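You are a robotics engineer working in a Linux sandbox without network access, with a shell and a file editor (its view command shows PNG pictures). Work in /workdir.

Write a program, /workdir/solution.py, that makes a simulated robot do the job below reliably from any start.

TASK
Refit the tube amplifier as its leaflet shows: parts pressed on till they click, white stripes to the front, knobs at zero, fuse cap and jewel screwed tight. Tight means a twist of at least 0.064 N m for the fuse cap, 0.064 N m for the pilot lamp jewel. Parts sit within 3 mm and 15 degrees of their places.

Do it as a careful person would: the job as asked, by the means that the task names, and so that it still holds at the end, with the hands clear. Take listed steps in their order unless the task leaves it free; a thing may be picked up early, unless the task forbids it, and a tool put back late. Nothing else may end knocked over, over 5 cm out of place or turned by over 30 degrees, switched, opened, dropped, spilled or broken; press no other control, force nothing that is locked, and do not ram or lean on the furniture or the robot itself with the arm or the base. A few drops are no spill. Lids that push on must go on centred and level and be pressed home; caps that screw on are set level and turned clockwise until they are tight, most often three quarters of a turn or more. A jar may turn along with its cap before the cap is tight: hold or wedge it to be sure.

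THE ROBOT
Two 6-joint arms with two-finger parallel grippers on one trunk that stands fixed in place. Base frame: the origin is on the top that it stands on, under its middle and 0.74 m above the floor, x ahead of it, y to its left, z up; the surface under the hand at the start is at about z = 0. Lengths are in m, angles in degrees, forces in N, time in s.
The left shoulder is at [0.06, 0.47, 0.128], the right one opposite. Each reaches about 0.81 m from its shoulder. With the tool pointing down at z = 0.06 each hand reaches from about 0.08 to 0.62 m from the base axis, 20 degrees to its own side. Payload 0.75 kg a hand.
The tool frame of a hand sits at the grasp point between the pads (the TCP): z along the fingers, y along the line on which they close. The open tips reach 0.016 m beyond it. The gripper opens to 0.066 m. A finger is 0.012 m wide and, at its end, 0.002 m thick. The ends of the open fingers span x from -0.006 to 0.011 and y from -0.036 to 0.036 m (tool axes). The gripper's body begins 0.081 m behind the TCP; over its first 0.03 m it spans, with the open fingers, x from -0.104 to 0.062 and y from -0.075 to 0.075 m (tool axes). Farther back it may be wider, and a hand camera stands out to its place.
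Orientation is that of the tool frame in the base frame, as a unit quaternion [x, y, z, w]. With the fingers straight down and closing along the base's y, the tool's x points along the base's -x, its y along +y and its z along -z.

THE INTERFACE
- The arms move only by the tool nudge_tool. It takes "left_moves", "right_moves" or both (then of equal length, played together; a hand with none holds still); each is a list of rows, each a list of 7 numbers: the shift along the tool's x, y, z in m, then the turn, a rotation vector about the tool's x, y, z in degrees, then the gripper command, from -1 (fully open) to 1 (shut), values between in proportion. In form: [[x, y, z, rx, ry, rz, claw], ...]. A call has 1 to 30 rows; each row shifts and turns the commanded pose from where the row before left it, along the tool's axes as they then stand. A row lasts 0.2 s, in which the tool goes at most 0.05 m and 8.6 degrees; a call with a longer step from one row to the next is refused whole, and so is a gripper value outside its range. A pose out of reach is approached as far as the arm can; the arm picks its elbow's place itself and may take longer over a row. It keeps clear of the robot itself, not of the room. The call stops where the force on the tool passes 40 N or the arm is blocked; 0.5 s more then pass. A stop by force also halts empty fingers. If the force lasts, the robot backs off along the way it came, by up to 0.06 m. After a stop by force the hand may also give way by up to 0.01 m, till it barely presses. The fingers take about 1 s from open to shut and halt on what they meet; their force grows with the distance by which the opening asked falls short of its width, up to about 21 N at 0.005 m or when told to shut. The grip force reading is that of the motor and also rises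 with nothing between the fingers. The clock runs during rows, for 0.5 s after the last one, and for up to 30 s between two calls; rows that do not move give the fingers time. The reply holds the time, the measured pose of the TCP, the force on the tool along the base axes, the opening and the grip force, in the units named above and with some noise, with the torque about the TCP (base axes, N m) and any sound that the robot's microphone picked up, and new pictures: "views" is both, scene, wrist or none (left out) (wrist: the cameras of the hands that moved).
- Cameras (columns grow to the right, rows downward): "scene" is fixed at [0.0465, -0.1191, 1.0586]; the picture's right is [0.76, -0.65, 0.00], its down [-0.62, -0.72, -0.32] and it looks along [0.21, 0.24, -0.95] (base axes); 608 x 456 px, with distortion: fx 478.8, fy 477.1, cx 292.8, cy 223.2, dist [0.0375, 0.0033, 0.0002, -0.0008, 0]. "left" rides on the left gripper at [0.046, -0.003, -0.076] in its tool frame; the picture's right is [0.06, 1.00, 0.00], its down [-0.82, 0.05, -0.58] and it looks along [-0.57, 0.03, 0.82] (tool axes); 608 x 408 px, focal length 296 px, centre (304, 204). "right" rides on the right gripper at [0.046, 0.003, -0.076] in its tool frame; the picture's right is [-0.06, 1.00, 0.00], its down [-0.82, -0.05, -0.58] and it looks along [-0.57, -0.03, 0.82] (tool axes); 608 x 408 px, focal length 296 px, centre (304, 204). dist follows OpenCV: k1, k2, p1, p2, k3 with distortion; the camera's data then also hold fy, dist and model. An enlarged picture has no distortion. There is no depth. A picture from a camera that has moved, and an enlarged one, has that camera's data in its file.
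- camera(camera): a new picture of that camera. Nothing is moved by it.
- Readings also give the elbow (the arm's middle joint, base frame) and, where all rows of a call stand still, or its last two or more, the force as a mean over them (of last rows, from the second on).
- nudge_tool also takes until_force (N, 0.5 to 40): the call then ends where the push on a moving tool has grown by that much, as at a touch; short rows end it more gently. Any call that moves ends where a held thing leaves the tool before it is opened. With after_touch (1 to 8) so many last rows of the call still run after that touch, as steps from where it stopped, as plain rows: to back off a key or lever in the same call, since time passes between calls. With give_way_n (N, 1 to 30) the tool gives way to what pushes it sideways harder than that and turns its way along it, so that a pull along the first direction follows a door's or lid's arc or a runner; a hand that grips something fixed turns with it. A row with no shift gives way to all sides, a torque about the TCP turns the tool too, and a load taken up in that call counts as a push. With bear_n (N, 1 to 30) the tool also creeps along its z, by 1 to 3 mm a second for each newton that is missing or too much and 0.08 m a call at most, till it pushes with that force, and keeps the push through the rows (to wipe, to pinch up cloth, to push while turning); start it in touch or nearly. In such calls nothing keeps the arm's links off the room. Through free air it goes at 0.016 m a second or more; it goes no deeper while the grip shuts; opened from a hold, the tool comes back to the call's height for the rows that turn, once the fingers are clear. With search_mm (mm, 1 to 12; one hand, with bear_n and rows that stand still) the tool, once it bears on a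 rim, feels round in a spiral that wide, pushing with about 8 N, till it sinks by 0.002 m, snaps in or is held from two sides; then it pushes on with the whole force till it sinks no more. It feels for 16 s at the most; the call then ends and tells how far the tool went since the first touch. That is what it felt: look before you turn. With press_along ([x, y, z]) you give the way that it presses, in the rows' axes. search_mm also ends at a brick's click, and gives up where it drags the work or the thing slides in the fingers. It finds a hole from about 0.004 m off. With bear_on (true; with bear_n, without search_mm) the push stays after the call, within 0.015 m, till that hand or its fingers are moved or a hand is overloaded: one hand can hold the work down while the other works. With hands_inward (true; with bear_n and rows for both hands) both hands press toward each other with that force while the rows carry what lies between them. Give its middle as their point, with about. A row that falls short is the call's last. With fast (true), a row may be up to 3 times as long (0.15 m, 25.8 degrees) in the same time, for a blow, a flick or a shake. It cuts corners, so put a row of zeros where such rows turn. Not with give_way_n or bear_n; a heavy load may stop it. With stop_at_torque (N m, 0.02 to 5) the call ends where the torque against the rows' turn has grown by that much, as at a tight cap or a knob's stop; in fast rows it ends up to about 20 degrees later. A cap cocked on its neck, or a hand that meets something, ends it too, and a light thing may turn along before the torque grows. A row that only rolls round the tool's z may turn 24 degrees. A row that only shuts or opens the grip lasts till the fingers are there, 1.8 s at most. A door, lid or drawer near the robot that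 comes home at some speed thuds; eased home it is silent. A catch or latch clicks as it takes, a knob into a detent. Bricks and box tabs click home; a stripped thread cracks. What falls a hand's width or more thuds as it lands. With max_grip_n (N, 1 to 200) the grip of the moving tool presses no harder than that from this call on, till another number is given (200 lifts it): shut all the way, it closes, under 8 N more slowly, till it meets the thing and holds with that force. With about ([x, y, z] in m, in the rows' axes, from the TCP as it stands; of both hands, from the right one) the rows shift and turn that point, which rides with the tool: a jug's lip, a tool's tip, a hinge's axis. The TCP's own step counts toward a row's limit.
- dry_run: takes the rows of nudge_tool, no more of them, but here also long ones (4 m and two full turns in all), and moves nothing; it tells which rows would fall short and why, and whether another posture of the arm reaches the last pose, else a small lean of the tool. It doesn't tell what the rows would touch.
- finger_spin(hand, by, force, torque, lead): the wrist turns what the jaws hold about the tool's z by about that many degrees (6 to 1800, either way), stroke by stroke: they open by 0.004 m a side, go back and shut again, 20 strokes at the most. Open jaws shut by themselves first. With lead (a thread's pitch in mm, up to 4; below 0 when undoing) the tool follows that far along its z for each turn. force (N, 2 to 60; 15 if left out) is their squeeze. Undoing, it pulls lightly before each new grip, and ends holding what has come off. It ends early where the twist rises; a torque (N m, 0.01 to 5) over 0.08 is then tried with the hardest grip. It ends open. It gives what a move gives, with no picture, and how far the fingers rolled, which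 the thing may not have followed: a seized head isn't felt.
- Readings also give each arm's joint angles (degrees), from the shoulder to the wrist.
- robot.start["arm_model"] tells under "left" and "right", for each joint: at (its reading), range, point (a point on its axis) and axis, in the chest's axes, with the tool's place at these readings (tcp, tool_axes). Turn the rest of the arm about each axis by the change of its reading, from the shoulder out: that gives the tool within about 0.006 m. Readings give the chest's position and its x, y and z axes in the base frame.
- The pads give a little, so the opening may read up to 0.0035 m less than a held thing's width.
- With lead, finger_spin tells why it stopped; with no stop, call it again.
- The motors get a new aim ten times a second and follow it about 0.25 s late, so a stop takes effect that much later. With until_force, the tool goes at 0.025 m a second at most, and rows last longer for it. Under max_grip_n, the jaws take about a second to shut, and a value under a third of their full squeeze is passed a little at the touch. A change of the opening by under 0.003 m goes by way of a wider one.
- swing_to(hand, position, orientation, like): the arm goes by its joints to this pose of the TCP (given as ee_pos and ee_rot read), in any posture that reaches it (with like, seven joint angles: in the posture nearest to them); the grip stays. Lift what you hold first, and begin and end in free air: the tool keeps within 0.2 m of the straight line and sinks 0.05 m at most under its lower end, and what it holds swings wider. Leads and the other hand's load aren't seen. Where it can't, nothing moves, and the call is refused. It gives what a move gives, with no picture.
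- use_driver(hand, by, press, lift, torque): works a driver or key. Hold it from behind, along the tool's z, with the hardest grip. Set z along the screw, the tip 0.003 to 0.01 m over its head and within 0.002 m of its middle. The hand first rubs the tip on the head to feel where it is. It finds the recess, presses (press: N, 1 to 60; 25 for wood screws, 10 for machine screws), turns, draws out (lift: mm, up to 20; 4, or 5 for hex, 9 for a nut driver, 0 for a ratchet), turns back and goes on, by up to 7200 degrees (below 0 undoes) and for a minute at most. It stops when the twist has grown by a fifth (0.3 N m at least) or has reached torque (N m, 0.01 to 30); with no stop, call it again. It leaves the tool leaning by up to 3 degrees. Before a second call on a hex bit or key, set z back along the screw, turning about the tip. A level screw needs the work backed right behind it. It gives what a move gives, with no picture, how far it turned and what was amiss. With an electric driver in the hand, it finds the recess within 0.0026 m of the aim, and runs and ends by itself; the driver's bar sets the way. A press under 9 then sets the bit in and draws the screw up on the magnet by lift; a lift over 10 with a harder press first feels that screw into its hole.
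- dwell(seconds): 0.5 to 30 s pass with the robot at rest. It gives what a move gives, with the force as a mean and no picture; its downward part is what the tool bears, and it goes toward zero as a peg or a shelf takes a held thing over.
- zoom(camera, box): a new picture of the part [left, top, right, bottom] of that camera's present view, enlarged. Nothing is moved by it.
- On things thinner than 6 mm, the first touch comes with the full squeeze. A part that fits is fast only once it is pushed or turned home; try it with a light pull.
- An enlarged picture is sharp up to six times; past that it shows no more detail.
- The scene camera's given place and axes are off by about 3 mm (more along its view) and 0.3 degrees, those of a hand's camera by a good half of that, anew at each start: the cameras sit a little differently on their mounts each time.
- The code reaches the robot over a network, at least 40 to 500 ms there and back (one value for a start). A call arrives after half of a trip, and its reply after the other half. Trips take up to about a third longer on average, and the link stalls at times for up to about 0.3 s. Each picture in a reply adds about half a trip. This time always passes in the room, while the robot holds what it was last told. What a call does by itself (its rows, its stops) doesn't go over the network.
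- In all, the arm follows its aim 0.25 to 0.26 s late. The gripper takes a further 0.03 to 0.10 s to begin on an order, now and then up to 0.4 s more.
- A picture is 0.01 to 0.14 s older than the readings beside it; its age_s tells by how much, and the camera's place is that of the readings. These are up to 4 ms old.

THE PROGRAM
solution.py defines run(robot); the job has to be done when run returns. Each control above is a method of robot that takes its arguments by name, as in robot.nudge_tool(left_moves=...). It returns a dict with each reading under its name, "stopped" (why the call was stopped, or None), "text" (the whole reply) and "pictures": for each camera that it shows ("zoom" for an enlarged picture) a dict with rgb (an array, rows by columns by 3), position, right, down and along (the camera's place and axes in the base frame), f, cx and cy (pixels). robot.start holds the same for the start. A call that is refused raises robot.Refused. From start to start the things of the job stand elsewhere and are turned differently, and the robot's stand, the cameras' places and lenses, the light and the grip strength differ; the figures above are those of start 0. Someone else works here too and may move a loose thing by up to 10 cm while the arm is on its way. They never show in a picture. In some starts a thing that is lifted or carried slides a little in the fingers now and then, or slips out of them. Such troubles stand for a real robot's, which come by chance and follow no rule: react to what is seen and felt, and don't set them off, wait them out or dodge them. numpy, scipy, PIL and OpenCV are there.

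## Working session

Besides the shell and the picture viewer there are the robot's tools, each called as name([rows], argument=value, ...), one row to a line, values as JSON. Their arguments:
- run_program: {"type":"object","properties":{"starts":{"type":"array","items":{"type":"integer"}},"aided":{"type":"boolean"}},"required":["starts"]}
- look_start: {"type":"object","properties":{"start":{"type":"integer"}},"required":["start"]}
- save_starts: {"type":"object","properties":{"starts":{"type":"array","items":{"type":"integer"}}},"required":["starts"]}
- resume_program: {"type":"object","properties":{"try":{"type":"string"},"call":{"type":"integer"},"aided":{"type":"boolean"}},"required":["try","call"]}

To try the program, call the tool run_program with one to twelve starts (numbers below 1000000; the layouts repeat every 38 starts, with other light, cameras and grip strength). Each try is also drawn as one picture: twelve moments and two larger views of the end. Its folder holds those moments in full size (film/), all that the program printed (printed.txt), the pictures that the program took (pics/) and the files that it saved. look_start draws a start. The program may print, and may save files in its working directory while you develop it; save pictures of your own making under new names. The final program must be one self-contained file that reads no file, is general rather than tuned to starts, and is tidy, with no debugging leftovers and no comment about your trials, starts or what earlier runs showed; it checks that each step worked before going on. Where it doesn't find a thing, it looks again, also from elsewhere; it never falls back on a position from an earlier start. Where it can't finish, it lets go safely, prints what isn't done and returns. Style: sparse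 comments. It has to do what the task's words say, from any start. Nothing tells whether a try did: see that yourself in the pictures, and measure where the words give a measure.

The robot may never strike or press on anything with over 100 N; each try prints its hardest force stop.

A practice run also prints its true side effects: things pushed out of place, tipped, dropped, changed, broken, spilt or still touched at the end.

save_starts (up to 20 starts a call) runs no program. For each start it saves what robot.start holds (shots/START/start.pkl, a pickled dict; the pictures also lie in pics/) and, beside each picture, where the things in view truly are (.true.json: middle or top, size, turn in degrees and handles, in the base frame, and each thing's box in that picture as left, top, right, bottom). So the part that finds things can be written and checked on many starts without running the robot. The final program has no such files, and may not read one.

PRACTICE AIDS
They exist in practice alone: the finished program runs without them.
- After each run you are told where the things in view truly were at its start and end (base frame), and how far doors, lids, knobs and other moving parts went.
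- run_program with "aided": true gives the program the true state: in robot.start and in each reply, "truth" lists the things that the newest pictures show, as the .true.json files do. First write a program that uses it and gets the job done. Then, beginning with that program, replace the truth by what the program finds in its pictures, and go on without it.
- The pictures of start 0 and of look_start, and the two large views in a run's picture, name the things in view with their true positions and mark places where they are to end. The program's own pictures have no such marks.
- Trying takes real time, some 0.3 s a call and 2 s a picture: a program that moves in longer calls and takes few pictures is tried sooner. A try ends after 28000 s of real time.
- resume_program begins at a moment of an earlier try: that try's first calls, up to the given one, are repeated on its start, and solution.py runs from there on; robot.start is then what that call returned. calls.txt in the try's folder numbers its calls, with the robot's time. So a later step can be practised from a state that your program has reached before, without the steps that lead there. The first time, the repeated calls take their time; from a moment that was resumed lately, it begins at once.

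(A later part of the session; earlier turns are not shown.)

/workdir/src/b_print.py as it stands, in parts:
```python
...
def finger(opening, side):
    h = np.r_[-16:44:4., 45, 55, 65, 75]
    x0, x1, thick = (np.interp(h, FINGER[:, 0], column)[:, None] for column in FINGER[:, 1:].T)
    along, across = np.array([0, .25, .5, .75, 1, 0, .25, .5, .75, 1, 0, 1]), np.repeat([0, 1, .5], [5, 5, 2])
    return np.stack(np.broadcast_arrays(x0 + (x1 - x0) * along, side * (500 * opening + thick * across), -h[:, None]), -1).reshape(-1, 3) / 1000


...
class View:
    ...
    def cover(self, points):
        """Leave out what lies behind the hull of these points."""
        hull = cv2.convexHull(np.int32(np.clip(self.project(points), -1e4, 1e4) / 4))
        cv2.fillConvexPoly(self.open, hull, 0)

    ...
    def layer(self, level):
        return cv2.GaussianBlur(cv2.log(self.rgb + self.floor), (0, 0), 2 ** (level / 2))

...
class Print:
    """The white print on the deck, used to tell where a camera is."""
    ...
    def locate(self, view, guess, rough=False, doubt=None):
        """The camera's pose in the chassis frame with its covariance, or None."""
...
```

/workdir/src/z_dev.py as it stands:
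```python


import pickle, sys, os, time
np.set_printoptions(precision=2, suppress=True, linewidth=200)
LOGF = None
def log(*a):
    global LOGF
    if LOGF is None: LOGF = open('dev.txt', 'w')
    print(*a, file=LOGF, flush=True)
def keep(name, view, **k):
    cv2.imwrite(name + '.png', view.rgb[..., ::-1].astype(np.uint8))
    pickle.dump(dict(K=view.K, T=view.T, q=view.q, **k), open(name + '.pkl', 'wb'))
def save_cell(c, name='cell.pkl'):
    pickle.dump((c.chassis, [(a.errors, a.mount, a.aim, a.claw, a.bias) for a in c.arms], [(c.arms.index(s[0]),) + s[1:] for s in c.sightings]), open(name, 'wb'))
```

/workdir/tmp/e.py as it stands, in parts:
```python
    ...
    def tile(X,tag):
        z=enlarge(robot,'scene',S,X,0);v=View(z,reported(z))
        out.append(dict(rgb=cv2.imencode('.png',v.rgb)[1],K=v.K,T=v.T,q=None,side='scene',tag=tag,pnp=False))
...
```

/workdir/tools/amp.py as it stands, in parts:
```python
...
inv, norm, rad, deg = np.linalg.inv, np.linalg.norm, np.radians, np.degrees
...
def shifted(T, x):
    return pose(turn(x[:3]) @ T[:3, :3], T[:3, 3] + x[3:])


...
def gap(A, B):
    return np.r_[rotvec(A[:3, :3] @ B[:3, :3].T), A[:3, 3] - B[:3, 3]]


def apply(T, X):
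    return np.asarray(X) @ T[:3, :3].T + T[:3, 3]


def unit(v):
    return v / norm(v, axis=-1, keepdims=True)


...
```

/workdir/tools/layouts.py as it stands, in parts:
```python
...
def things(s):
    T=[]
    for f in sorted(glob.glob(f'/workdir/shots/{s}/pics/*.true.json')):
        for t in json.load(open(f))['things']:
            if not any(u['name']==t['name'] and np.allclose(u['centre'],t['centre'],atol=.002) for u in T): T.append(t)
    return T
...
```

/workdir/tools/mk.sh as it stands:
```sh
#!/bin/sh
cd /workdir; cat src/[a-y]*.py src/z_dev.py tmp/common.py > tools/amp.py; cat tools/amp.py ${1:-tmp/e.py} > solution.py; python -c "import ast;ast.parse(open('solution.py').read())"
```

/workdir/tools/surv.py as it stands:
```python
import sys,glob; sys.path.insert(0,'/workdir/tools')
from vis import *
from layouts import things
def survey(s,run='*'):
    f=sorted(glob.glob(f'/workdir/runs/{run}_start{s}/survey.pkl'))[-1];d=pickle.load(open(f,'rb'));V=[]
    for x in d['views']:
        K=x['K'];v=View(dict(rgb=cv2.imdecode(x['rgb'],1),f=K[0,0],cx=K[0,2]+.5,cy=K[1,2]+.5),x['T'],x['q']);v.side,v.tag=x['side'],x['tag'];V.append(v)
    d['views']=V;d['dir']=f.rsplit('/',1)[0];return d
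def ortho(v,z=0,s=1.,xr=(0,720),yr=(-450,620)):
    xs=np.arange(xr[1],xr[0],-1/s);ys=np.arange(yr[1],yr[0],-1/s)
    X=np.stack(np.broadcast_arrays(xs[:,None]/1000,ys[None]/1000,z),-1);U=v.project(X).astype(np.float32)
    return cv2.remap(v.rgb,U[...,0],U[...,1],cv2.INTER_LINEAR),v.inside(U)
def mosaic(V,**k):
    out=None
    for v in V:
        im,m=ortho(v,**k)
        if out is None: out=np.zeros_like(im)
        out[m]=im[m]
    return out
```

run_program(starts=[38,39,40,41,42,43,44,45,46,47,48,49])

```text
start 38: the program ran to its end; ended at 156 s after 96 calls; force stops 0; side effects: none; picture: runs/026_start38/film.png
truly, at the start (base frame, m): cartridge fuse middle [0.267, 0.302, 0.02], turned 87.0 degrees; power tube middle [0.433, 0.4, 0.057], turned -73.0 degrees; power tube middle [0.375, 0.297, 0.057], turned -128.0 degrees; rectifier tube middle [0.429, 0.294, 0.052], turned -43.0 degrees; filter capacitor middle [0.155, 0.165, 0.038], turned -108.0 degrees; filter capacitor middle [0.405, 0.491, 0.038], turned 41.0 degrees; preamp tube middle [0.377, 0.35, 0.042], turned -93.0 degrees; tube shield middle [0.211, -0.086, 0.032], turned 23.0 degrees; preamp tube middle [0.325, 0.405, 0.042], turned -53.0 degrees; tube shield middle [0.461, -0.187, 0.032], turned -125.0 degrees; preamp tube middle [0.321, 0.299, 0.042], turned -13.0 degrees; tube shield middle [0.502, -0.046, 0.032], turned 40.0 degrees; amplifier knob middle [0.259, -0.134, 0.01], turned -146.0 degrees; amplifier knob middle [0.14, -0.155, 0.01], turned -95.0 degrees; amplifier knob middle [0.315, -0.129, 0.01], turned -30.0 degrees; amplifier knob middle [0.331, -0.194, 0.01], turned -122.0 degrees
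truly, at the end (base frame, m): cartridge fuse middle [0.267, 0.302, 0.02], turned 87.0 degrees; power tube middle [0.433, 0.4, 0.057], turned -73.0 degrees; power tube middle [0.375, 0.297, 0.057], turned -128.0 degrees; rectifier tube middle [0.429, 0.294, 0.052], turned -43.0 degrees; filter capacitor middle [0.155, 0.165, 0.038], turned -108.0 degrees; filter capacitor middle [0.405, 0.491, 0.038], turned 41.0 degrees; preamp tube middle [0.377, 0.35, 0.042], turned -93.0 degrees; tube shield middle [0.211, -0.086, 0.032], turned 23.0 degrees; preamp tube middle [0.325, 0.405, 0.042], turned -53.0 degrees; tube shield middle [0.461, -0.187, 0.032], turned -125.0 degrees; preamp tube middle [0.321, 0.299, 0.042], turned -13.0 degrees; tube shield middle [0.502, -0.046, 0.032], turned 40.0 degrees; amplifier knob middle [0.259, -0.134, 0.01], turned -146.0 degrees; amplifier knob middle [0.14, -0.155, 0.01], turned -95.0 degrees; amplifier knob middle [0.315, -0.129, 0.01], turned -30.0 degrees; amplifier knob middle [0.331, -0.194, 0.01], turned -122.0 degrees

start 39: the program ran to its end; ended at 134 s after 96 calls; force stops 0; side effects: none; picture: runs/026_start39/film.png
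truly, at the start (base frame, m): cartridge fuse middle [0.315, 0.166, 0.02], turned 89.0 degrees; power tube middle [0.479, 0.269, 0.057], turned -71.0 degrees; power tube middle [0.423, 0.164, 0.057], turned -126.0 degrees; rectifier tube middle [0.477, 0.163, 0.052], turned -41.0 degrees; filter capacitor middle [0.137, 0.195, 0.038], turned 134.0 degrees; filter capacitor middle [0.264, 0.391, 0.038], turned -9.0 degrees; preamp tube middle [0.424, 0.217, 0.042], turned -91.0 degrees; tube shield middle [0.453, -0.285, 0.032], turned 81.0 degrees; preamp tube middle [0.371, 0.271, 0.042], turned -51.0 degrees; tube shield middle [0.648, -0.258, 0.032], turned 99.0 degrees; preamp tube middle [0.369, 0.165, 0.042], turned -11.0 degrees; tube shield middle [0.507, -0.089, 0.032], turned -129.0 degrees; amplifier knob middle [0.181, -0.169, 0.01], turned 109.0 degrees; amplifier knob middle [0.254, -0.256, 0.01], turned -90.0 degrees; amplifier knob middle [0.326, -0.23, 0.01], turned -117.0 degrees; amplifier knob middle [0.254, -0.303, 0.01], turned -127.0 degrees
truly, at the end (base frame, m): cartridge fuse middle [0.315, 0.166, 0.02], turned 89.0 degrees; power tube middle [0.479, 0.269, 0.057], turned -71.0 degrees; power tube middle [0.423, 0.164, 0.057], turned -126.0 degrees; rectifier tube middle [0.477, 0.163, 0.052], turned -41.0 degrees; filter capacitor middle [0.137, 0.195, 0.038], turned 134.0 degrees; filter capacitor middle [0.264, 0.391, 0.038], turned -9.0 degrees; preamp tube middle [0.424, 0.217, 0.042], turned -91.0 degrees; tube shield middle [0.453, -0.285, 0.032], turned 81.0 degrees; preamp tube middle [0.371, 0.271, 0.042], turned -51.0 degrees; tube shield middle [0.648, -0.258, 0.032], turned 99.0 degrees; preamp tube middle [0.369,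 0.165, 0.042], turned -11.0 degrees; tube shield middle [0.507, -0.089, 0.032], turned -129.0 degrees; amplifier knob middle [0.181, -0.169, 0.01], turned 109.0 degrees; amplifier knob middle [0.254, -0.256, 0.01], turned -90.0 degrees; amplifier knob middle [0.326, -0.23, 0.01], turned -117.0 degrees; amplifier knob middle [0.254, -0.303, 0.01], turned -127.0 degrees

start 40: the program ran to its end; ended at 135 s after 96 calls; force stops 0; side effects: none; picture: runs/026_start40/film.png
truly, at the start (base frame, m): cartridge fuse middle [0.328, 0.241, 0.02], turned 89.0 degrees; power tube middle [0.491, 0.345, 0.057], turned -71.0 degrees; power tube middle [0.436, 0.24, 0.057], turned -126.0 degrees; rectifier tube middle [0.49, 0.239, 0.052], turned -41.0 degrees; filter capacitor middle [0.11, 0.06, 0.038], turned -62.0 degrees; filter capacitor middle [0.311, 0.452, 0.038], turned 81.0 degrees; preamp tube middle [0.436, 0.293, 0.042], turned -91.0 degrees; tube shield middle [0.494, -0.213, 0.032], turned 161.0 degrees; preamp tube middle [0.383, 0.346, 0.042], turned -51.0 degrees; tube shield middle [0.5, 0.091, 0.032], turned 60.0 degrees; preamp tube middle [0.382, 0.24, 0.042], turned -11.0 degrees; tube shield middle [0.505, -0.265, 0.032], turned -72.0 degrees; amplifier knob middle [0.143, -0.144, 0.01], turned -133.0 degrees; amplifier knob middle [0.22, -0.223, 0.01], turned -50.0 degrees; amplifier knob middle [0.287, -0.21, 0.01], turned -1.0 degrees; amplifier knob middle [0.431, -0.167, 0.01], turned -87.0 degrees
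truly, at the end (base frame, m): cartridge fuse middle [0.328, 0.241, 0.02], turned 89.0 degrees; power tube middle [0.491, 0.345, 0.057], turned -71.0 degrees; power tube middle [0.436, 0.24, 0.057], turned -126.0 degrees; rectifier tube middle [0.49, 0.239, 0.052], turned -41.0 degrees; filter capacitor middle [0.11, 0.06, 0.038], turned -62.0 degrees; filter capacitor middle [0.311, 0.452, 0.038], turned 81.0 degrees; preamp tube middle [0.436, 0.293, 0.042], turned -91.0 degrees; tube shield middle [0.494, -0.213, 0.032], turned 161.0 degrees; preamp tube middle [0.383, 0.346, 0.042], turned -51.0 degrees; tube shield middle [0.5, 0.091, 0.032], turned 60.0 degrees; preamp tube middle [0.382, 0.24, 0.042], turned -11.0 degrees; tube shield middle [0.505, -0.265, 0.032], turned -72.0 degrees; amplifier knob middle [0.143, -0.144, 0.01], turned -133.0 degrees; amplifier knob middle [0.22, -0.223, 0.01], turned -50.0 degrees; amplifier knob middle [0.287, -0.21, 0.01], turned -1.0 degrees; amplifier knob middle [0.431, -0.167, 0.01], turned -87.0 degrees

start 41: the program ran to its end; ended at 141 s after 96 calls; force stops 0; side effects: none; picture: runs/026_start41/film.png
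truly, at the start (base frame, m): cartridge fuse middle [0.305, 0.223, 0.02], turned 97.0 degrees; power tube middle [0.452, 0.348, 0.057], turned -63.0 degrees; power tube middle [0.412, 0.236, 0.057], turned -118.0 degrees; rectifier tube middle [0.465, 0.243, 0.052], turned -33.0 degrees; filter capacitor middle [0.209, 0.305, 0.038], turned -22.0 degrees; filter capacitor middle [0.592, 0.378, 0.038], turned -141.0 degrees; preamp tube middle [0.405, 0.289, 0.042], turned -83.0 degrees; tube shield middle [0.187, -0.109, 0.032], turned -12.0 degrees; preamp tube middle [0.345, 0.335, 0.042], turned -43.0 degrees; tube shield middle [0.444, -0.258, 0.032], turned -15.0 degrees; preamp tube middle [0.358, 0.23, 0.042], turned -3.0 degrees; tube shield middle [0.496, -0.092, 0.032], turned 152.0 degrees; amplifier knob middle [0.27, -0.18, 0.01], turned -69.0 degrees; amplifier knob middle [0.222, -0.198, 0.01], turned -75.0 degrees; amplifier knob middle [0.418, -0.17, 0.01], turned -21.0 degrees; amplifier knob middle [0.327, -0.266, 0.01], turned 128.0 degrees
truly, at the end (base frame, m): cartridge fuse middle [0.305, 0.223, 0.02], turned 97.0 degrees; power tube middle [0.452, 0.348, 0.057], turned -63.0 degrees; power tube middle [0.412, 0.236, 0.057], turned -118.0 degrees; rectifier tube middle [0.465, 0.243, 0.052], turned -33.0 degrees; filter capacitor middle [0.209, 0.305, 0.038], turned -22.0 degrees; filter capacitor middle [0.592, 0.378, 0.038], turned -141.0 degrees; preamp tube middle [0.405, 0.289, 0.042], turned -83.0 degrees; tube shield middle [0.187, -0.109, 0.032], turned -12.0 degrees; preamp tube middle [0.345, 0.335, 0.042], turned -43.0 degrees; tube shield middle [0.444, -0.258, 0.032], turned -15.0 degrees; preamp tube middle [0.358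, 0.23, 0.042], turned -3.0 degrees; tube shield middle [0.496, -0.092, 0.032], turned 152.0 degrees; amplifier knob middle [0.27, -0.18, 0.01], turned -69.0 degrees; amplifier knob middle [0.222, -0.198, 0.01], turned -75.0 degrees; amplifier knob middle [0.418, -0.17, 0.01], turned -21.0 degrees; amplifier knob middle [0.327, -0.266, 0.01], turned 128.0 degrees

start 42: the program ran to its end; ended at 137 s after 96 calls; force stops 0; side effects: none; picture: runs/026_start42/film.png
truly, at the start (base frame, m): cartridge fuse middle [0.292, 0.209, 0.02], turned 94.0 degrees; power tube middle [0.446, 0.327, 0.057], turned -66.0 degrees; power tube middle [0.4, 0.218, 0.057], turned -121.0 degrees; rectifier tube middle [0.454, 0.222, 0.052], turned -36.0 degrees; filter capacitor middle [0.232, 0.427, 0.038], turned -155.0 degrees; filter capacitor middle [0.33, 0.402, 0.038], turned 143.0 degrees; preamp tube middle [0.396, 0.27, 0.042], turned -86.0 degrees; tube shield middle [0.442, -0.268, 0.032], turned 51.0 degrees; preamp tube middle [0.338, 0.319, 0.042], turned -46.0 degrees; tube shield middle [0.498, 0.021, 0.032], turned -124.0 degrees; preamp tube middle [0.346, 0.214, 0.042], turned -6.0 degrees; tube shield middle [0.494, -0.13, 0.032], turned -49.0 degrees; amplifier knob middle [0.158, -0.06, 0.01], turned -115.0 degrees; amplifier knob middle [0.268, -0.181, 0.01], turned -52.0 degrees; amplifier knob middle [0.337, -0.2, 0.01], turned 32.0 degrees; amplifier knob middle [0.204, -0.245, 0.01], turned -88.0 degrees
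truly, at the end (base frame, m): cartridge fuse middle [0.292, 0.209, 0.02], turned 94.0 degrees; power tube middle [0.446, 0.327, 0.057], turned -66.0 degrees; power tube middle [0.4, 0.218, 0.057], turned -121.0 degrees; rectifier tube middle [0.454, 0.222, 0.052], turned -36.0 degrees; filter capacitor middle [0.232, 0.427, 0.038], turned -155.0 degrees; filter capacitor middle [0.33, 0.402, 0.038], turned 143.0 degrees; preamp tube middle [0.396, 0.27, 0.042], turned -86.0 degrees; tube shield middle [0.442, -0.268, 0.032], turned 51.0 degrees; preamp tube middle [0.338, 0.319, 0.042], turned -46.0 degrees; tube shield middle [0.498, 0.021, 0.032], turned -124.0 degrees; preamp tube middle [0.346, 0.214, 0.042], turned -6.0 degrees; tube shield middle [0.494, -0.13, 0.032], turned -49.0 degrees; amplifier knob middle [0.158, -0.06, 0.01], turned -115.0 degrees; amplifier knob middle [0.268, -0.181, 0.01], turned -52.0 degrees; amplifier knob middle [0.337, -0.2, 0.01], turned 32.0 degrees; amplifier knob middle [0.204, -0.245, 0.01], turned -88.0 degrees

start 43: the program ran to its end; ended at 140 s after 96 calls; force stops 0; side effects: none; picture: runs/026_start43/film.png
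truly, at the start (base frame, m): cartridge fuse middle [0.301, 0.265, 0.02], turned 95.0 degrees; power tube middle [0.453, 0.385, 0.057], turned -65.0 degrees; power tube middle [0.409, 0.274, 0.057], turned -120.0 degrees; rectifier tube middle [0.463, 0.279, 0.052], turned -35.0 degrees; filter capacitor middle [0.141, 0.146, 0.038], turned -144.0 degrees; filter capacitor middle [0.297, 0.46, 0.038], turned 13.0 degrees; preamp tube middle [0.404, 0.327, 0.042], turned -85.0 degrees; tube shield middle [0.532, -0.161, 0.032], turned 164.0 degrees; preamp tube middle [0.346, 0.375, 0.042], turned -45.0 degrees; tube shield middle [0.489, -0.072, 0.032], turned 32.0 degrees; preamp tube middle [0.355, 0.269, 0.042], turned -5.0 degrees; tube shield middle [0.495, 0.139, 0.032], turned -33.0 degrees; amplifier knob middle [0.188, -0.067, 0.01], turned -55.0 degrees; amplifier knob middle [0.247, -0.194, 0.01], turned -48.0 degrees; amplifier knob middle [0.26, -0.126, 0.01], turned -55.0 degrees; amplifier knob middle [0.446, -0.217, 0.01], turned -141.0 degrees
truly, at the end (base frame, m): power tube middle [0.453, 0.385, 0.057], turned -65.0 degrees; power tube middle [0.409, 0.274, 0.057], turned -120.0 degrees; rectifier tube middle [0.463, 0.279, 0.052], turned -35.0 degrees; filter capacitor middle [0.141, 0.146, 0.038], turned -144.0 degrees; filter capacitor middle [0.297, 0.46, 0.038], turned 13.0 degrees; preamp tube middle [0.404, 0.327, 0.042], turned -85.0 degrees; tube shield middle [0.532, -0.161, 0.032], turned 164.0 degrees; preamp tube middle [0.346, 0.375, 0.042], turned -45.0 degrees; tube shield middle [0.489, -0.072, 0.032], turned 32.0 degrees; preamp tube middle [0.355, 0.269, 0.042], turned -5.0 degrees; tube shield middle [0.495, 0.139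, 0.032], turned -33.0 degrees; amplifier knob middle [0.188, -0.067, 0.01], turned -55.0 degrees; amplifier knob middle [0.247, -0.194, 0.01], turned -48.0 degrees; amplifier knob middle [0.26, -0.126, 0.01], turned -55.0 degrees; amplifier knob middle [0.446, -0.217, 0.01], turned -141.0 degrees; amplifier knob middle [0.306, -0.161, 0.01], turned -63.0 degrees

start 44: the program ran to its end; ended at 148 s after 96 calls; force stops 0; side effects: none; picture: runs/026_start44/film.png
truly, at the start (base frame, m): cartridge fuse middle [0.292, 0.254, 0.02], turned 89.0 degrees; power tube middle [0.457, 0.356, 0.057], turned -71.0 degrees; power tube middle [0.4, 0.251, 0.057], turned -126.0 degrees; rectifier tube middle [0.454, 0.25, 0.052], turned -41.0 degrees; filter capacitor middle [0.148, 0.099, 0.038], turned -75.0 degrees; filter capacitor middle [0.382, 0.479, 0.038], turned 85.0 degrees; preamp tube middle [0.401, 0.304, 0.042], turned -91.0 degrees; tube shield middle [0.09, -0.195, 0.032], turned 121.0 degrees; preamp tube middle [0.349, 0.358, 0.042], turned -51.0 degrees; tube shield middle [0.47, -0.066, 0.032], turned -92.0 degrees; preamp tube middle [0.346, 0.253, 0.042], turned -11.0 degrees; tube shield middle [0.495, -0.001, 0.032], turned -96.0 degrees; amplifier knob middle [0.187, -0.194, 0.01], turned -73.0 degrees; amplifier knob middle [0.265, -0.164, 0.01], turned -93.0 degrees; amplifier knob middle [0.336, -0.184, 0.01], turned -27.0 degrees; amplifier knob middle [0.319, -0.246, 0.01], turned 83.0 degrees
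truly, at the end (base frame, m): cartridge fuse middle [0.292, 0.254, 0.02], turned 89.0 degrees; power tube middle [0.457, 0.356, 0.057], turned -71.0 degrees; power tube middle [0.4, 0.251, 0.057], turned -126.0 degrees; rectifier tube middle [0.454, 0.25, 0.052], turned -41.0 degrees; filter capacitor middle [0.148, 0.099, 0.038], turned -75.0 degrees; filter capacitor middle [0.382, 0.479, 0.038], turned 85.0 degrees; preamp tube middle [0.401, 0.304, 0.042], turned -91.0 degrees; tube shield middle [0.09, -0.195, 0.032], turned 121.0 degrees; preamp tube middle [0.349, 0.358, 0.042], turned -51.0 degrees; tube shield middle [0.47, -0.066, 0.032], turned -92.0 degrees; preamp tube middle [0.346, 0.253, 0.042], turned -11.0 degrees; tube shield middle [0.495, -0.001, 0.032], turned -96.0 degrees; amplifier knob middle [0.187, -0.194, 0.01], turned -73.0 degrees; amplifier knob middle [0.265, -0.164, 0.01], turned -93.0 degrees; amplifier knob middle [0.336, -0.184, 0.01], turned -27.0 degrees; amplifier knob middle [0.319, -0.246, 0.01], turned 83.0 degrees

start 45: the program ran to its end; ended at 147 s after 96 calls; force stops 0; side effects: none; picture: runs/026_start45/film.png
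truly, at the start (base frame, m): power tube middle [0.47, 0.318, 0.057], turned -74.0 degrees; power tube middle [0.409, 0.216, 0.057], turned -129.0 degrees; rectifier tube middle [0.463, 0.212, 0.052], turned -44.0 degrees; filter capacitor middle [0.266, 0.439, 0.038], turned 173.0 degrees; filter capacitor middle [0.188, 0.27, 0.038], turned -100.0 degrees; preamp tube middle [0.412, 0.269, 0.042], turned -94.0 degrees; tube shield middle [0.165, 0.032, 0.032], turned -70.0 degrees; preamp tube middle [0.362, 0.326, 0.042], turned -54.0 degrees; tube shield middle [0.489, 0.107, 0.032], turned -124.0 degrees; preamp tube middle [0.355, 0.22, 0.042], turned -14.0 degrees; tube shield middle [0.487, -0.007, 0.032], turned -72.0 degrees; amplifier knob middle [0.24, -0.199, 0.01], turned -162.0 degrees; amplifier knob middle [0.207, -0.126, 0.01], turned -61.0 degrees; amplifier knob middle [0.306, -0.178, 0.01], turned -123.0 degrees; amplifier knob middle [0.261, -0.262, 0.01], turned -91.0 degrees; amplifier knob middle [0.382, -0.202, 0.01], turned -176.0 degrees
truly, at the end (base frame, m): cartridge fuse middle [0.301, 0.224, 0.02], turned 86.0 degrees; power tube middle [0.47, 0.318, 0.057], turned -74.0 degrees; power tube middle [0.409, 0.216, 0.057], turned -129.0 degrees; rectifier tube middle [0.463, 0.212, 0.052], turned -44.0 degrees; filter capacitor middle [0.266, 0.439, 0.038], turned 173.0 degrees; filter capacitor middle [0.188, 0.27, 0.038], turned -100.0 degrees; preamp tube middle [0.412, 0.269, 0.042], turned -94.0 degrees; tube shield middle [0.165, 0.032, 0.032], turned -70.0 degrees; preamp tube middle [0.362, 0.326, 0.042], turned -54.0 degrees; tube shield middle [0.489, 0.107, 0.032], turned -124.0 degrees; preamp tube middle [0.355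, 0.22, 0.042], turned -14.0 degrees; tube shield middle [0.487, -0.007, 0.032], turned -72.0 degrees; amplifier knob middle [0.24, -0.199, 0.01], turned -162.0 degrees; amplifier knob middle [0.207, -0.126, 0.01], turned -61.0 degrees; amplifier knob middle [0.306, -0.178, 0.01], turned -123.0 degrees; amplifier knob middle [0.261, -0.262, 0.01], turned -91.0 degrees

start 46: the program ran to its end; ended at 137 s after 96 calls; force stops 0; side effects: none; picture: runs/026_start46/film.png
truly, at the start (base frame, m): cartridge fuse middle [0.321, 0.235, 0.02], turned 84.0 degrees; power tube middle [0.493, 0.323, 0.057], turned -76.0 degrees; power tube middle [0.428, 0.223, 0.057], turned -131.0 degrees; rectifier tube middle [0.482, 0.218, 0.052], turned -46.0 degrees; filter capacitor middle [0.478, 0.04, 0.038], turned -4.0 degrees; filter capacitor middle [0.222, 0.218, 0.038], turned 123.0 degrees; preamp tube middle [0.434, 0.276, 0.042], turned -96.0 degrees; tube shield middle [0.493, -0.038, 0.032], turned -126.0 degrees; preamp tube middle [0.386, 0.334, 0.042], turned -56.0 degrees; tube shield middle [0.195, -0.137, 0.032], turned -18.0 degrees; preamp tube middle [0.374, 0.229, 0.042], turned -16.0 degrees; tube shield middle [0.497, -0.159, 0.032], turned 52.0 degrees; amplifier knob middle [0.26, -0.198, 0.01], turned -118.0 degrees; amplifier knob middle [0.147, -0.161, 0.01], turned -58.0 degrees; amplifier knob middle [0.215, -0.194, 0.01], turned -54.0 degrees; amplifier knob middle [0.333, -0.277, 0.01], turned -88.0 degrees
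truly, at the end (base frame, m): cartridge fuse middle [0.321, 0.235, 0.02], turned 84.0 degrees; power tube middle [0.493, 0.323, 0.057], turned -76.0 degrees; power tube middle [0.428, 0.223, 0.057], turned -131.0 degrees; rectifier tube middle [0.482, 0.218, 0.052], turned -46.0 degrees; filter capacitor middle [0.478, 0.04, 0.038], turned -4.0 degrees; filter capacitor middle [0.222, 0.218, 0.038], turned 123.0 degrees; preamp tube middle [0.434, 0.276, 0.042], turned -96.0 degrees; tube shield middle [0.493, -0.038, 0.032], turned -126.0 degrees; preamp tube middle [0.386, 0.334, 0.042], turned -56.0 degrees; tube shield middle [0.195, -0.137, 0.032], turned -18.0 degrees; preamp tube middle [0.374, 0.229, 0.042], turned -16.0 degrees; tube shield middle [0.497, -0.159, 0.032], turned 52.0 degrees; amplifier knob middle [0.26, -0.198, 0.01], turned -118.0 degrees; amplifier knob middle [0.147, -0.161, 0.01], turned -58.0 degrees; amplifier knob middle [0.215, -0.194, 0.01], turned -54.0 degrees; amplifier knob middle [0.333, -0.277, 0.01], turned -88.0 degrees

start 47: the program ran to its end; ended at 136 s after 96 calls; force stops 0; side effects: none; picture: runs/026_start47/film.png
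truly, at the start (base frame, m): power tube middle [0.402, 0.373, 0.057], turned -59.0 degrees; power tube middle [0.37, 0.258, 0.057], turned -114.0 degrees; rectifier tube middle [0.423, 0.269, 0.052], turned -29.0 degrees; filter capacitor middle [0.125, 0.085, 0.038], turned -109.0 degrees; filter capacitor middle [0.487, 0.031, 0.038], turned 90.0 degrees; preamp tube middle [0.359, 0.31, 0.042], turned -79.0 degrees; tube shield middle [0.45, -0.275, 0.032], turned 129.0 degrees; preamp tube middle [0.296, 0.351, 0.042], turned -39.0 degrees; tube shield middle [0.506, -0.097, 0.032], turned 158.0 degrees; preamp tube middle [0.317, 0.247, 0.042], turned 1.0 degrees; tube shield middle [0.551, -0.181, 0.032], turned 69.0 degrees; amplifier knob middle [0.136, -0.131, 0.01], turned -41.0 degrees; amplifier knob middle [0.252, -0.212, 0.01], turned 174.0 degrees; amplifier knob middle [0.332, -0.19, 0.01], turned -81.0 degrees; amplifier knob middle [0.24, -0.26, 0.01], turned -159.0 degrees; amplifier knob middle [0.478, -0.187, 0.01], turned -81.0 degrees
truly, at the end (base frame, m): cartridge fuse middle [0.264, 0.237, 0.02], turned 101.0 degrees; power tube middle [0.402, 0.373, 0.057], turned -59.0 degrees; power tube middle [0.37, 0.258, 0.057], turned -114.0 degrees; rectifier tube middle [0.423, 0.269, 0.052], turned -29.0 degrees; filter capacitor middle [0.125, 0.085, 0.038], turned -109.0 degrees; filter capacitor middle [0.487, 0.031, 0.038], turned 90.0 degrees; preamp tube middle [0.359, 0.31, 0.042], turned -79.0 degrees; tube shield middle [0.45, -0.275, 0.032], turned 129.0 degrees; preamp tube middle [0.296, 0.351, 0.042], turned -39.0 degrees; tube shield middle [0.506, -0.097, 0.032], turned 158.0 degrees; preamp tube middle [0.317, 0.247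, 0.042], turned 1.0 degrees; tube shield middle [0.551, -0.181, 0.032], turned 69.0 degrees; amplifier knob middle [0.136, -0.131, 0.01], turned -41.0 degrees; amplifier knob middle [0.252, -0.212, 0.01], turned 174.0 degrees; amplifier knob middle [0.332, -0.19, 0.01], turned -81.0 degrees; amplifier knob middle [0.24, -0.26, 0.01], turned -159.0 degrees

start 48: the program ran to its end; ended at 134 s after 96 calls; force stops 0; side effects: none; picture: runs/026_start48/film.png
truly, at the start (base frame, m): cartridge fuse middle [0.288, 0.216, 0.02], turned 95.0 degrees; power tube middle [0.44, 0.336, 0.057], turned -65.0 degrees; power tube middle [0.395, 0.226, 0.057], turned -120.0 degrees; rectifier tube middle [0.449, 0.23, 0.052], turned -35.0 degrees; filter capacitor middle [0.182, 0.251, 0.038], turned -47.0 degrees; filter capacitor middle [0.554, 0.359, 0.038], turned -119.0 degrees; preamp tube middle [0.391, 0.278, 0.042], turned -85.0 degrees; tube shield middle [0.097, -0.067, 0.032], turned 17.0 degrees; preamp tube middle [0.332, 0.327, 0.042], turned -45.0 degrees; tube shield middle [0.184, -0.225, 0.032], turned 110.0 degrees; preamp tube middle [0.342, 0.221, 0.042], turned -5.0 degrees; tube shield middle [0.502, -0.197, 0.032], turned -163.0 degrees; amplifier knob middle [0.145, -0.107, 0.01], turned -120.0 degrees; amplifier knob middle [0.241, -0.204, 0.01], turned -60.0 degrees; amplifier knob middle [0.318, -0.17, 0.01], turned 4.0 degrees; amplifier knob middle [0.439, -0.177, 0.01], turned -109.0 degrees
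truly, at the end (base frame, m): cartridge fuse middle [0.288, 0.216, 0.02], turned 95.0 degrees; power tube middle [0.44, 0.336, 0.057], turned -65.0 degrees; power tube middle [0.395, 0.226, 0.057], turned -120.0 degrees; rectifier tube middle [0.449, 0.23, 0.052], turned -35.0 degrees; filter capacitor middle [0.182, 0.251, 0.038], turned -47.0 degrees; filter capacitor middle [0.554, 0.359, 0.038], turned -119.0 degrees; preamp tube middle [0.391, 0.278, 0.042], turned -85.0 degrees; tube shield middle [0.097, -0.067, 0.032], turned 17.0 degrees; preamp tube middle [0.332, 0.327, 0.042], turned -45.0 degrees; tube shield middle [0.184, -0.225, 0.032], turned 110.0 degrees; preamp tube middle [0.342, 0.221, 0.042], turned -5.0 degrees; tube shield middle [0.502, -0.197, 0.032], turned -163.0 degrees; amplifier knob middle [0.241, -0.204, 0.01], turned -60.0 degrees; amplifier knob middle [0.439, -0.177, 0.01], turned -109.0 degrees; amplifier knob middle [0.466, -0.13, 0.01], turned -85.0 degrees; pilot bulb middle [0.601, 0.346, 0.014], turned 69.0 degrees

start 49: the program ran to its end; ended at 174 s after 96 calls; force stops 0; side effects: none; picture: runs/026_start49/film.png
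truly, at the start (base frame, m): power tube middle [0.472, 0.335, 0.057], turned -72.0 degrees; power tube middle [0.415, 0.231, 0.057], turned -127.0 degrees; rectifier tube middle [0.468, 0.229, 0.052], turned -42.0 degrees; filter capacitor middle [0.177, 0.311, 0.038], turned -105.0 degrees; filter capacitor middle [0.333, 0.419, 0.038], turned -46.0 degrees; preamp tube middle [0.416, 0.284, 0.042], turned -92.0 degrees; tube shield middle [0.151, -0.186, 0.032], turned -177.0 degrees; preamp tube middle [0.365, 0.339, 0.042], turned -52.0 degrees; tube shield middle [0.486, 0.056, 0.032], turned -76.0 degrees; preamp tube middle [0.361, 0.233, 0.042], turned -12.0 degrees; tube shield middle [0.209, -0.138, 0.032], turned -146.0 degrees; amplifier knob middle [0.171, -0.053, 0.01], turned -124.0 degrees; amplifier knob middle [0.203, -0.212, 0.01], turned -43.0 degrees; amplifier knob middle [0.219, -0.057, 0.01], turned -2.0 degrees; amplifier knob middle [0.264, -0.239, 0.01], turned -138.0 degrees; amplifier knob middle [0.401, -0.178, 0.01], turned -72.0 degrees
truly, at the end (base frame, m): cartridge fuse middle [0.307, 0.235, 0.02], turned 88.0 degrees; power tube middle [0.472, 0.335, 0.057], turned -72.0 degrees; power tube middle [0.415, 0.231, 0.057], turned -127.0 degrees; rectifier tube middle [0.468, 0.229, 0.052], turned -42.0 degrees; filter capacitor middle [0.177, 0.311, 0.038], turned -105.0 degrees; filter capacitor middle [0.333, 0.419, 0.038], turned -46.0 degrees; preamp tube middle [0.416, 0.284, 0.042], turned -92.0 degrees; tube shield middle [0.151, -0.186, 0.032], turned -177.0 degrees; preamp tube middle [0.365, 0.339, 0.042], turned -52.0 degrees; tube shield middle [0.486, 0.056, 0.032], turned -76.0 degrees; preamp tube middle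 [0.361, 0.233, 0.042], turned -12.0 degrees; tube shield middle [0.209, -0.138, 0.032], turned -146.0 degrees; amplifier knob middle [0.171, -0.053, 0.01], turned -124.0 degrees; amplifier knob middle [0.203, -0.212, 0.01], turned -43.0 degrees; amplifier knob middle [0.219, -0.057, 0.01], turned -2.0 degrees; amplifier knob middle [0.264, -0.239, 0.01], turned -138.0 degrees
```

```bash
cd /workdir && cat > src/b_spot.py <<'EOF'


# ---------------------------------------------------------------- searching the bench

CELL, PLAN = .0015, (500, 760)
TO_BENCH = np.array([[0, -CELL, .75], [-CELL, 0, .64], [0, 0, 1]])
CELLS = np.stack(np.meshgrid(.75 - CELL * np.arange(PLAN[0]), .64 - CELL * np.arange(PLAN[1]), indexing='ij'), -1).astype(np.float32)
# Seen from above: height of a ring (mm), its radii and how the colour inside differs from that outside.
RINGS = dict(knob=(19, [(10.3, (.25, .42, .55))]), cap=(27, [(11.7, (-1.1, -.85, -.45))]),
             shield=(63.3, [(14, (-.5, 0, .7)), (5, (-1, -1, -1))]), capacitor=(77, [(17, (-.5, 0, .7)), (6, (-1, -1, -1))]),
             jewel=(22, [(10.4, (1, -1.2, -.4))]), bulb=(6, [(5, (.2, -.1, -1))]))


def cell_of(points):
    return (np.array([.64, .75]) - np.asarray(points)[..., 1::-1]) / CELL


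def from_above(view, image, height, scale=1, nearest=False):
    """The picture as it falls on a level plane."""
    H = view.K @ inv(view.T)[:3] @ np.array([[1, 0, 0], [0, 1, 0], [0, 0, height], [0, 0, 1]]) @ TO_BENCH
    return cv2.warpPerspective(image, np.diag([1 / scale, 1 / scale, 1]) @ H, PLAN[::-1],
                               flags=cv2.WARP_INVERSE_MAP | (cv2.INTER_NEAREST if nearest else cv2.INTER_LINEAR))


def sharpness(view, height):
    """How well a view shows each cell of a level plane, from 0 to 1."""
    eye = view.T[:3, 3].astype(np.float32)
    square = ((CELLS - eye[:2]) ** 2).sum(-1) + (eye[2] - height) ** 2
    pixel = square / (eye[2] - height) / view.K[0, 0]
    ahead = (CELLS - eye[:2]) @ view.T[:2, 2] + (height - eye[2]) * view.T[2, 2] > 0
    shown = cv2.erode(from_above(view, view.open, height, 4, True), np.ones((9, 9)))
    return (shown * ahead / (1 + (pixel / .0014) ** 2)).astype(np.float32)


def ring_kernel(radius):
    n = int(radius / CELL) + 3
    y, x = np.mgrid[-n:n + 1, -n:n + 1].astype(np.float32)
    r = np.hypot(x, y) + 1e-6
    w = np.exp(-.5 * ((r - radius / CELL) / .7) ** 2)
    return -x / r * w / w.sum(), -y / r * w / w.sum()


def ring_map(views, height, rings):
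    total, weights = np.zeros(PLAN, np.float32), np.full(PLAN, .4, np.float32)
    for view in views:
        weight, response = sharpness(view, height / 1000), 0
        for radius, colour in rings:
            flat = from_above(view, cv2.transform(view.layer(0), unit(np.array([colour], float))), height / 1000)
            gx, gy = cv2.Sobel(flat, -1, 1, 0), cv2.Sobel(flat, -1, 0, 1)
            size = cv2.magnitude(gx, gy) + .3
            kx, ky = ring_kernel(radius / 1000)
            response = response + (cv2.filter2D(gx / size, -1, kx) + cv2.filter2D(gy / size, -1, ky)) / len(rings)
        total += weight * cv2.dilate(np.maximum(response, 0), np.ones((3, 3))) ** 2
        weights += weight
    return np.sqrt(cv2.GaussianBlur(total / weights, (0, 0), .8).clip(0))


def peaks(score, count, apart=.015):
    score, found = score.copy(), []
    for _ in range(count):
        _, best, _, (j, i) = cv2.minMaxLoc(score)
        found.append((best, CELLS[i, j].astype(float)))
        cv2.circle(score, (j, i), int(apart / CELL), -1, -1)
    return found
EOF
cat >> tools/surv.py <<'EOF'
SUR=[38,39,40,41,42,43,44,45,46,47,48,49,1,13,16,23]
PRINT=Print()
def prepared(s,run='*'):
    d=survey(s,run);V=d['views'];C=d['chassis']
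    for v in V:
        if v.side!='scene':
            k=0 if v.side=='left' else 1;H=v.T@inv(shifted(d['mounts'][k],d['errors'][k][6:12]))
            for sd in(-1,1): v.cover(apply(H,finger(.066,sd)))
    deck=[v for v in V if v.tag=='deck'][0];f=PRINT.locate(deck,inv(C)@deck.T,doubt=[.006,.004]) or PRINT.locate(deck,inv(C)@deck.T,True,doubt=[.006,.004])
    d['ok']=f is not None
    if f:
        D=C@f[0]@inv(deck.T);d['D']=gap(C@f[0],deck.T)
        for v in V:
            if v.side=='scene': v.T=D@v.T
    return d
KIND={'tube shield':'shield','filter capacitor':'capacitor','amplifier knob':'knob','pilot bulb':'bulb','fuse cap':'cap','pilot lamp jewel':'jewel','cartridge fuse':'fuse','power tube':'power','rectifier tube':'rectifier','preamp tube':'preamp'}
def truth(s,kind): return [np.array(t['centre']) for t in things(s%38) if KIND.get(t['name'])==kind]
EOF
sh tools/mk.sh; cat > tmp/t.py <<'EOF'
import sys; sys.path.insert(0,'/workdir/tools')
from surv import *
N=dict(knob=5,cap=1,shield=3,capacitor=2,jewel=1,bulb=1)
for s in map(int,sys.argv[1:]):
    t0=time.time();d=prepared(s);C=d['chassis'];V=[v for v in d['views'] if v.side!='scene' or d['ok']]
    print(s,d['ok'],d.get('D',np.zeros(6))*[57,57,57,1e3,1e3,1e3])
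    L=(CELLS-C[:2,3])@C[:2,:2];ok=~((abs(L[...,0])<.095)&(abs(L[...,1])<.15));o=[]
    for k,(h,r) in RINGS.items():
        m=ring_map(V,h,r)*ok;P=peaks(m,N[k]+3);T=truth(s,k)
        print('  ',k,' '.join('%.2f%s(%.0f,%.0f)'%(b,'*' if any(norm(t[:2]-p)<.012 for t in T) else '',*(p*1000)) for b,p in P))
        o.append(cv2.applyColorMap(np.uint8(np.clip(m*400,0,255)),cv2.COLORMAP_JET))
    print(time.time()-t0)
tile(o,3,sc=.7)
EOF
python tmp/t.py 39 23 38
```

```text
39 True [ 0.01  0.09  0.21 -0.38 -1.09  0.33]
   knob 0.77*(258,-257) 0.76(340,-275) 0.76*(258,-305) 0.75*(330,-230) 0.72*(184,-170) 0.55(289,572) 0.52(324,571) 0.49(233,571)
   cap 0.75(269,-392) 0.63(477,215) 0.62(390,-434) 0.62(424,271)
   shield 0.77*(458,-285) 0.70*(651,-257) 0.70*(510,-89) 0.51(270,393) 0.47(142,194) 0.36(319,-416)
   capacitor 0.75*(264,389) 0.73*(138,193) 0.36(451,-284) 0.35(641,-255) 0.34(610,199)
   jewel 0.69(453,-227) 0.60(426,269) 0.58(479,215) 0.43(479,-419)
   bulb 0.55(322,273) 0.55(233,627) 0.53(486,-299) 0.52(690,-271)
13.972721099853516
23 True [ 0.26  0.   -0.81  1.71  3.08 -3.95]
   knob 0.76*(210,-112) 0.75*(246,-192) 0.74*(147,-128) 0.73*(231,-255) 0.72(339,-179) 0.57(359,623) 0.51(189,625) 0.49(408,623)
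   cap 0.74(259,-338) 0.64(382,-383) 0.63(459,295) 0.62(403,345)
   shield 0.74*(437,-251) 0.72*(498,-105) 0.70*(504,-196) 0.50(318,447) 0.40(468,-485) 0.38(472,64)
   capacitor 0.70*(310,445) 0.67*(483,62) 0.48(496,-191) 0.39(489,-104) 0.39(429,-248)
   jewel 0.64(445,-173) 0.61(405,345) 0.59(462,295) 0.46(462,-375)
   bulb 0.60(539,-212) 0.60(468,-271) 0.58(317,-484) 0.54(223,337)
15.593243837356567
38 True [ 0.3  -0.2   1.08 -0.56  0.37  0.87]
   knob 0.74*(315,-126) 0.74*(258,-132) 0.74*(331,-191) 0.72*(140,-154) 0.66(431,-119) 0.46(390,-287) 0.46(322,-467) 0.43(326,-287)
   cap 0.73(264,-289) 0.72(387,-331) 0.70(369,405) 0.69(421,350)
   shield 0.80*(208,-84) 0.78*(500,-41) 0.75*(461,-182) 0.54(153,168) 0.49(402,502) 0.38(468,-320)
   capacitor 0.78*(150,166) 0.73*(396,495) 0.43(206,-84) 0.39(453,-181) 0.38(492,-43)
   jewel 0.69(543,-89) 0.64(370,406) 0.63(423,350) 0.54(327,-332)
   bulb 0.70(528,458) 0.60(267,415) 0.58(222,-84) 0.55(161,183)
14.032379627227783
```

View /workdir/tmp/a.png

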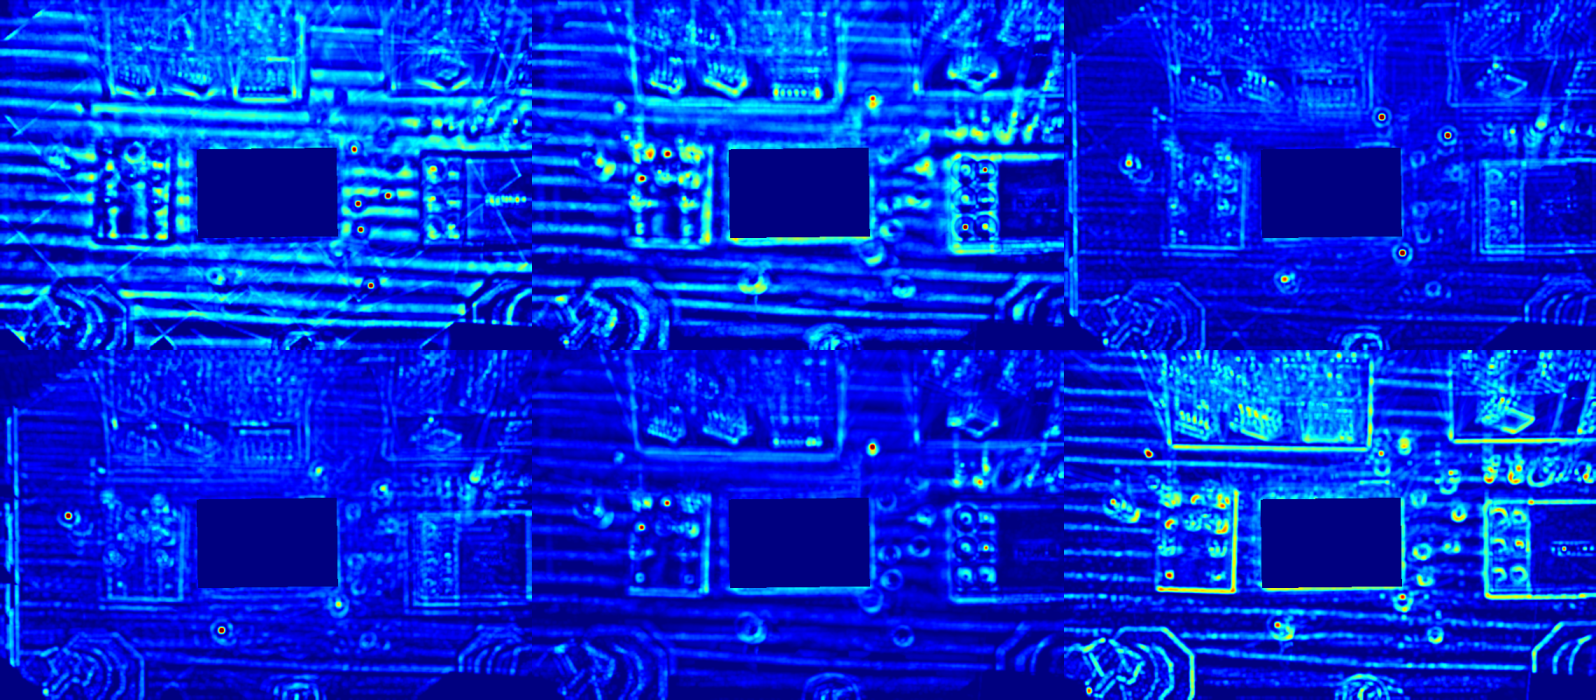

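```bash
cd /workdir && cat > tmp/t.py <<'EOF'
import sys; sys.path.insert(0,'/workdir/tools')
from surv import *
o=[]
for s in map(int,sys.argv[1:]):
    t0=time.time();d=prepared(s);C=d['chassis'];V=[v for v in d['views'] if v.side!='scene' or d['ok']]
    L=(CELLS-C[:2,3])@C[:2,:2];ok=~((abs(L[...,0])<.12)&(abs(L[...,1])<.17))&(CELLS[...,0]>.1)&(CELLS[...,0]<.5)&(CELLS[...,1]>-.3)&(CELLS[...,1]<.15)
    base={}
    for side in('left','right','scene'):
        S=[from_above(v,v.layer(0),0)[(sharpness(v,0)>0)&ok][::7] for v in V if v.side==side]
        if not S: continue
        print(side,np.array([np.median(x[:,1]) for x in S if len(x)>500]))
        S=np.concatenate(S);base[side]=np.median(S,0);ch=S-S.mean(1,keepdims=True);print(side,np.percentile(ch,[20,50,80],axis=0).ravel())
    tot=np.zeros(PLAN+(3,),np.float32);W=np.full(PLAN,1e-3,np.float32)
    for v in V:
        w=sharpness(v,0)**2;tot+=w[...,None]*(from_above(v,v.layer(0),0)-base[v.side]);W+=w
    m=tot/W[...,None];ch=m-m.mean(2,keepdims=True)
    o+=[np.uint8(np.clip(np.exp(m)*128,0,255))[...,::-1],np.uint8(np.clip(ch*500+128,0,255))[...,::-1]]
tile(o,2)
EOF
python tmp/t.py 39 23 48
```

```text
left [5.07 5.18 5.15 5.16 4.71 4.68 4.92 4.73 5.16 5.2  5.25 5.25]
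left [-0.01  0.01 -0.23  0.17  0.03 -0.2   0.19  0.04  0.01]
right [5.15 5.27 5.2  5.19 5.   4.92 5.21 5.03 5.29 5.21 5.07 5.08 5.2  5.06 5.12 5.18 5.3  5.34]
right [ 0.04  0.03 -0.22  0.15  0.04 -0.19  0.17  0.05 -0.08]
scene [5.09 5.15 5.2  4.96 4.97 4.97]
scene [ 0.18  0.03 -0.25  0.2   0.04 -0.23  0.21  0.04 -0.21]
left [5.03 4.99 5.12 5.11 4.5  4.66 4.83 4.54 5.22 5.14 4.89 4.94 5.05 5.03 4.94]
left [ 0.04  0.01 -0.29  0.22  0.03 -0.26  0.25  0.04 -0.05]
right [5.1  4.87 5.08 5.   4.96 4.79 5.13 4.99 5.08 5.15 5.19 5.21 5.07 5.07 4.94 5.   4.92 5.08]
right [ 0.17  0.03 -0.26  0.2   0.03 -0.23  0.22  0.04 -0.2 ]
scene [4.1  4.12 4.25 4.1  4.14]
scene [ 0.19  0.04 -0.29  0.22  0.04 -0.26  0.24  0.05 -0.23]
left [5.06 5.02 5.1  5.16 4.63 4.77 5.02 5.22 5.14 5.15 5.21]
left [ 0.02  0.02 -0.27  0.2   0.04 -0.24  0.23  0.05 -0.03]
right [5.07 5.11 5.13 5.14 5.1  4.94 5.11 5.06 5.19 5.16 5.25 5.17 5.11 5.12 5.07 5.1  5.2  5.19]
right [ 0.16  0.03 -0.25  0.19  0.03 -0.22  0.21  0.04 -0.19]
scene [5.29 4.51 5.34 4.44 5.3  4.47 4.8 ]
scene [ 0.01 -0.   -0.23  0.06  0.01 -0.06  0.2   0.03 -0.  ]
```

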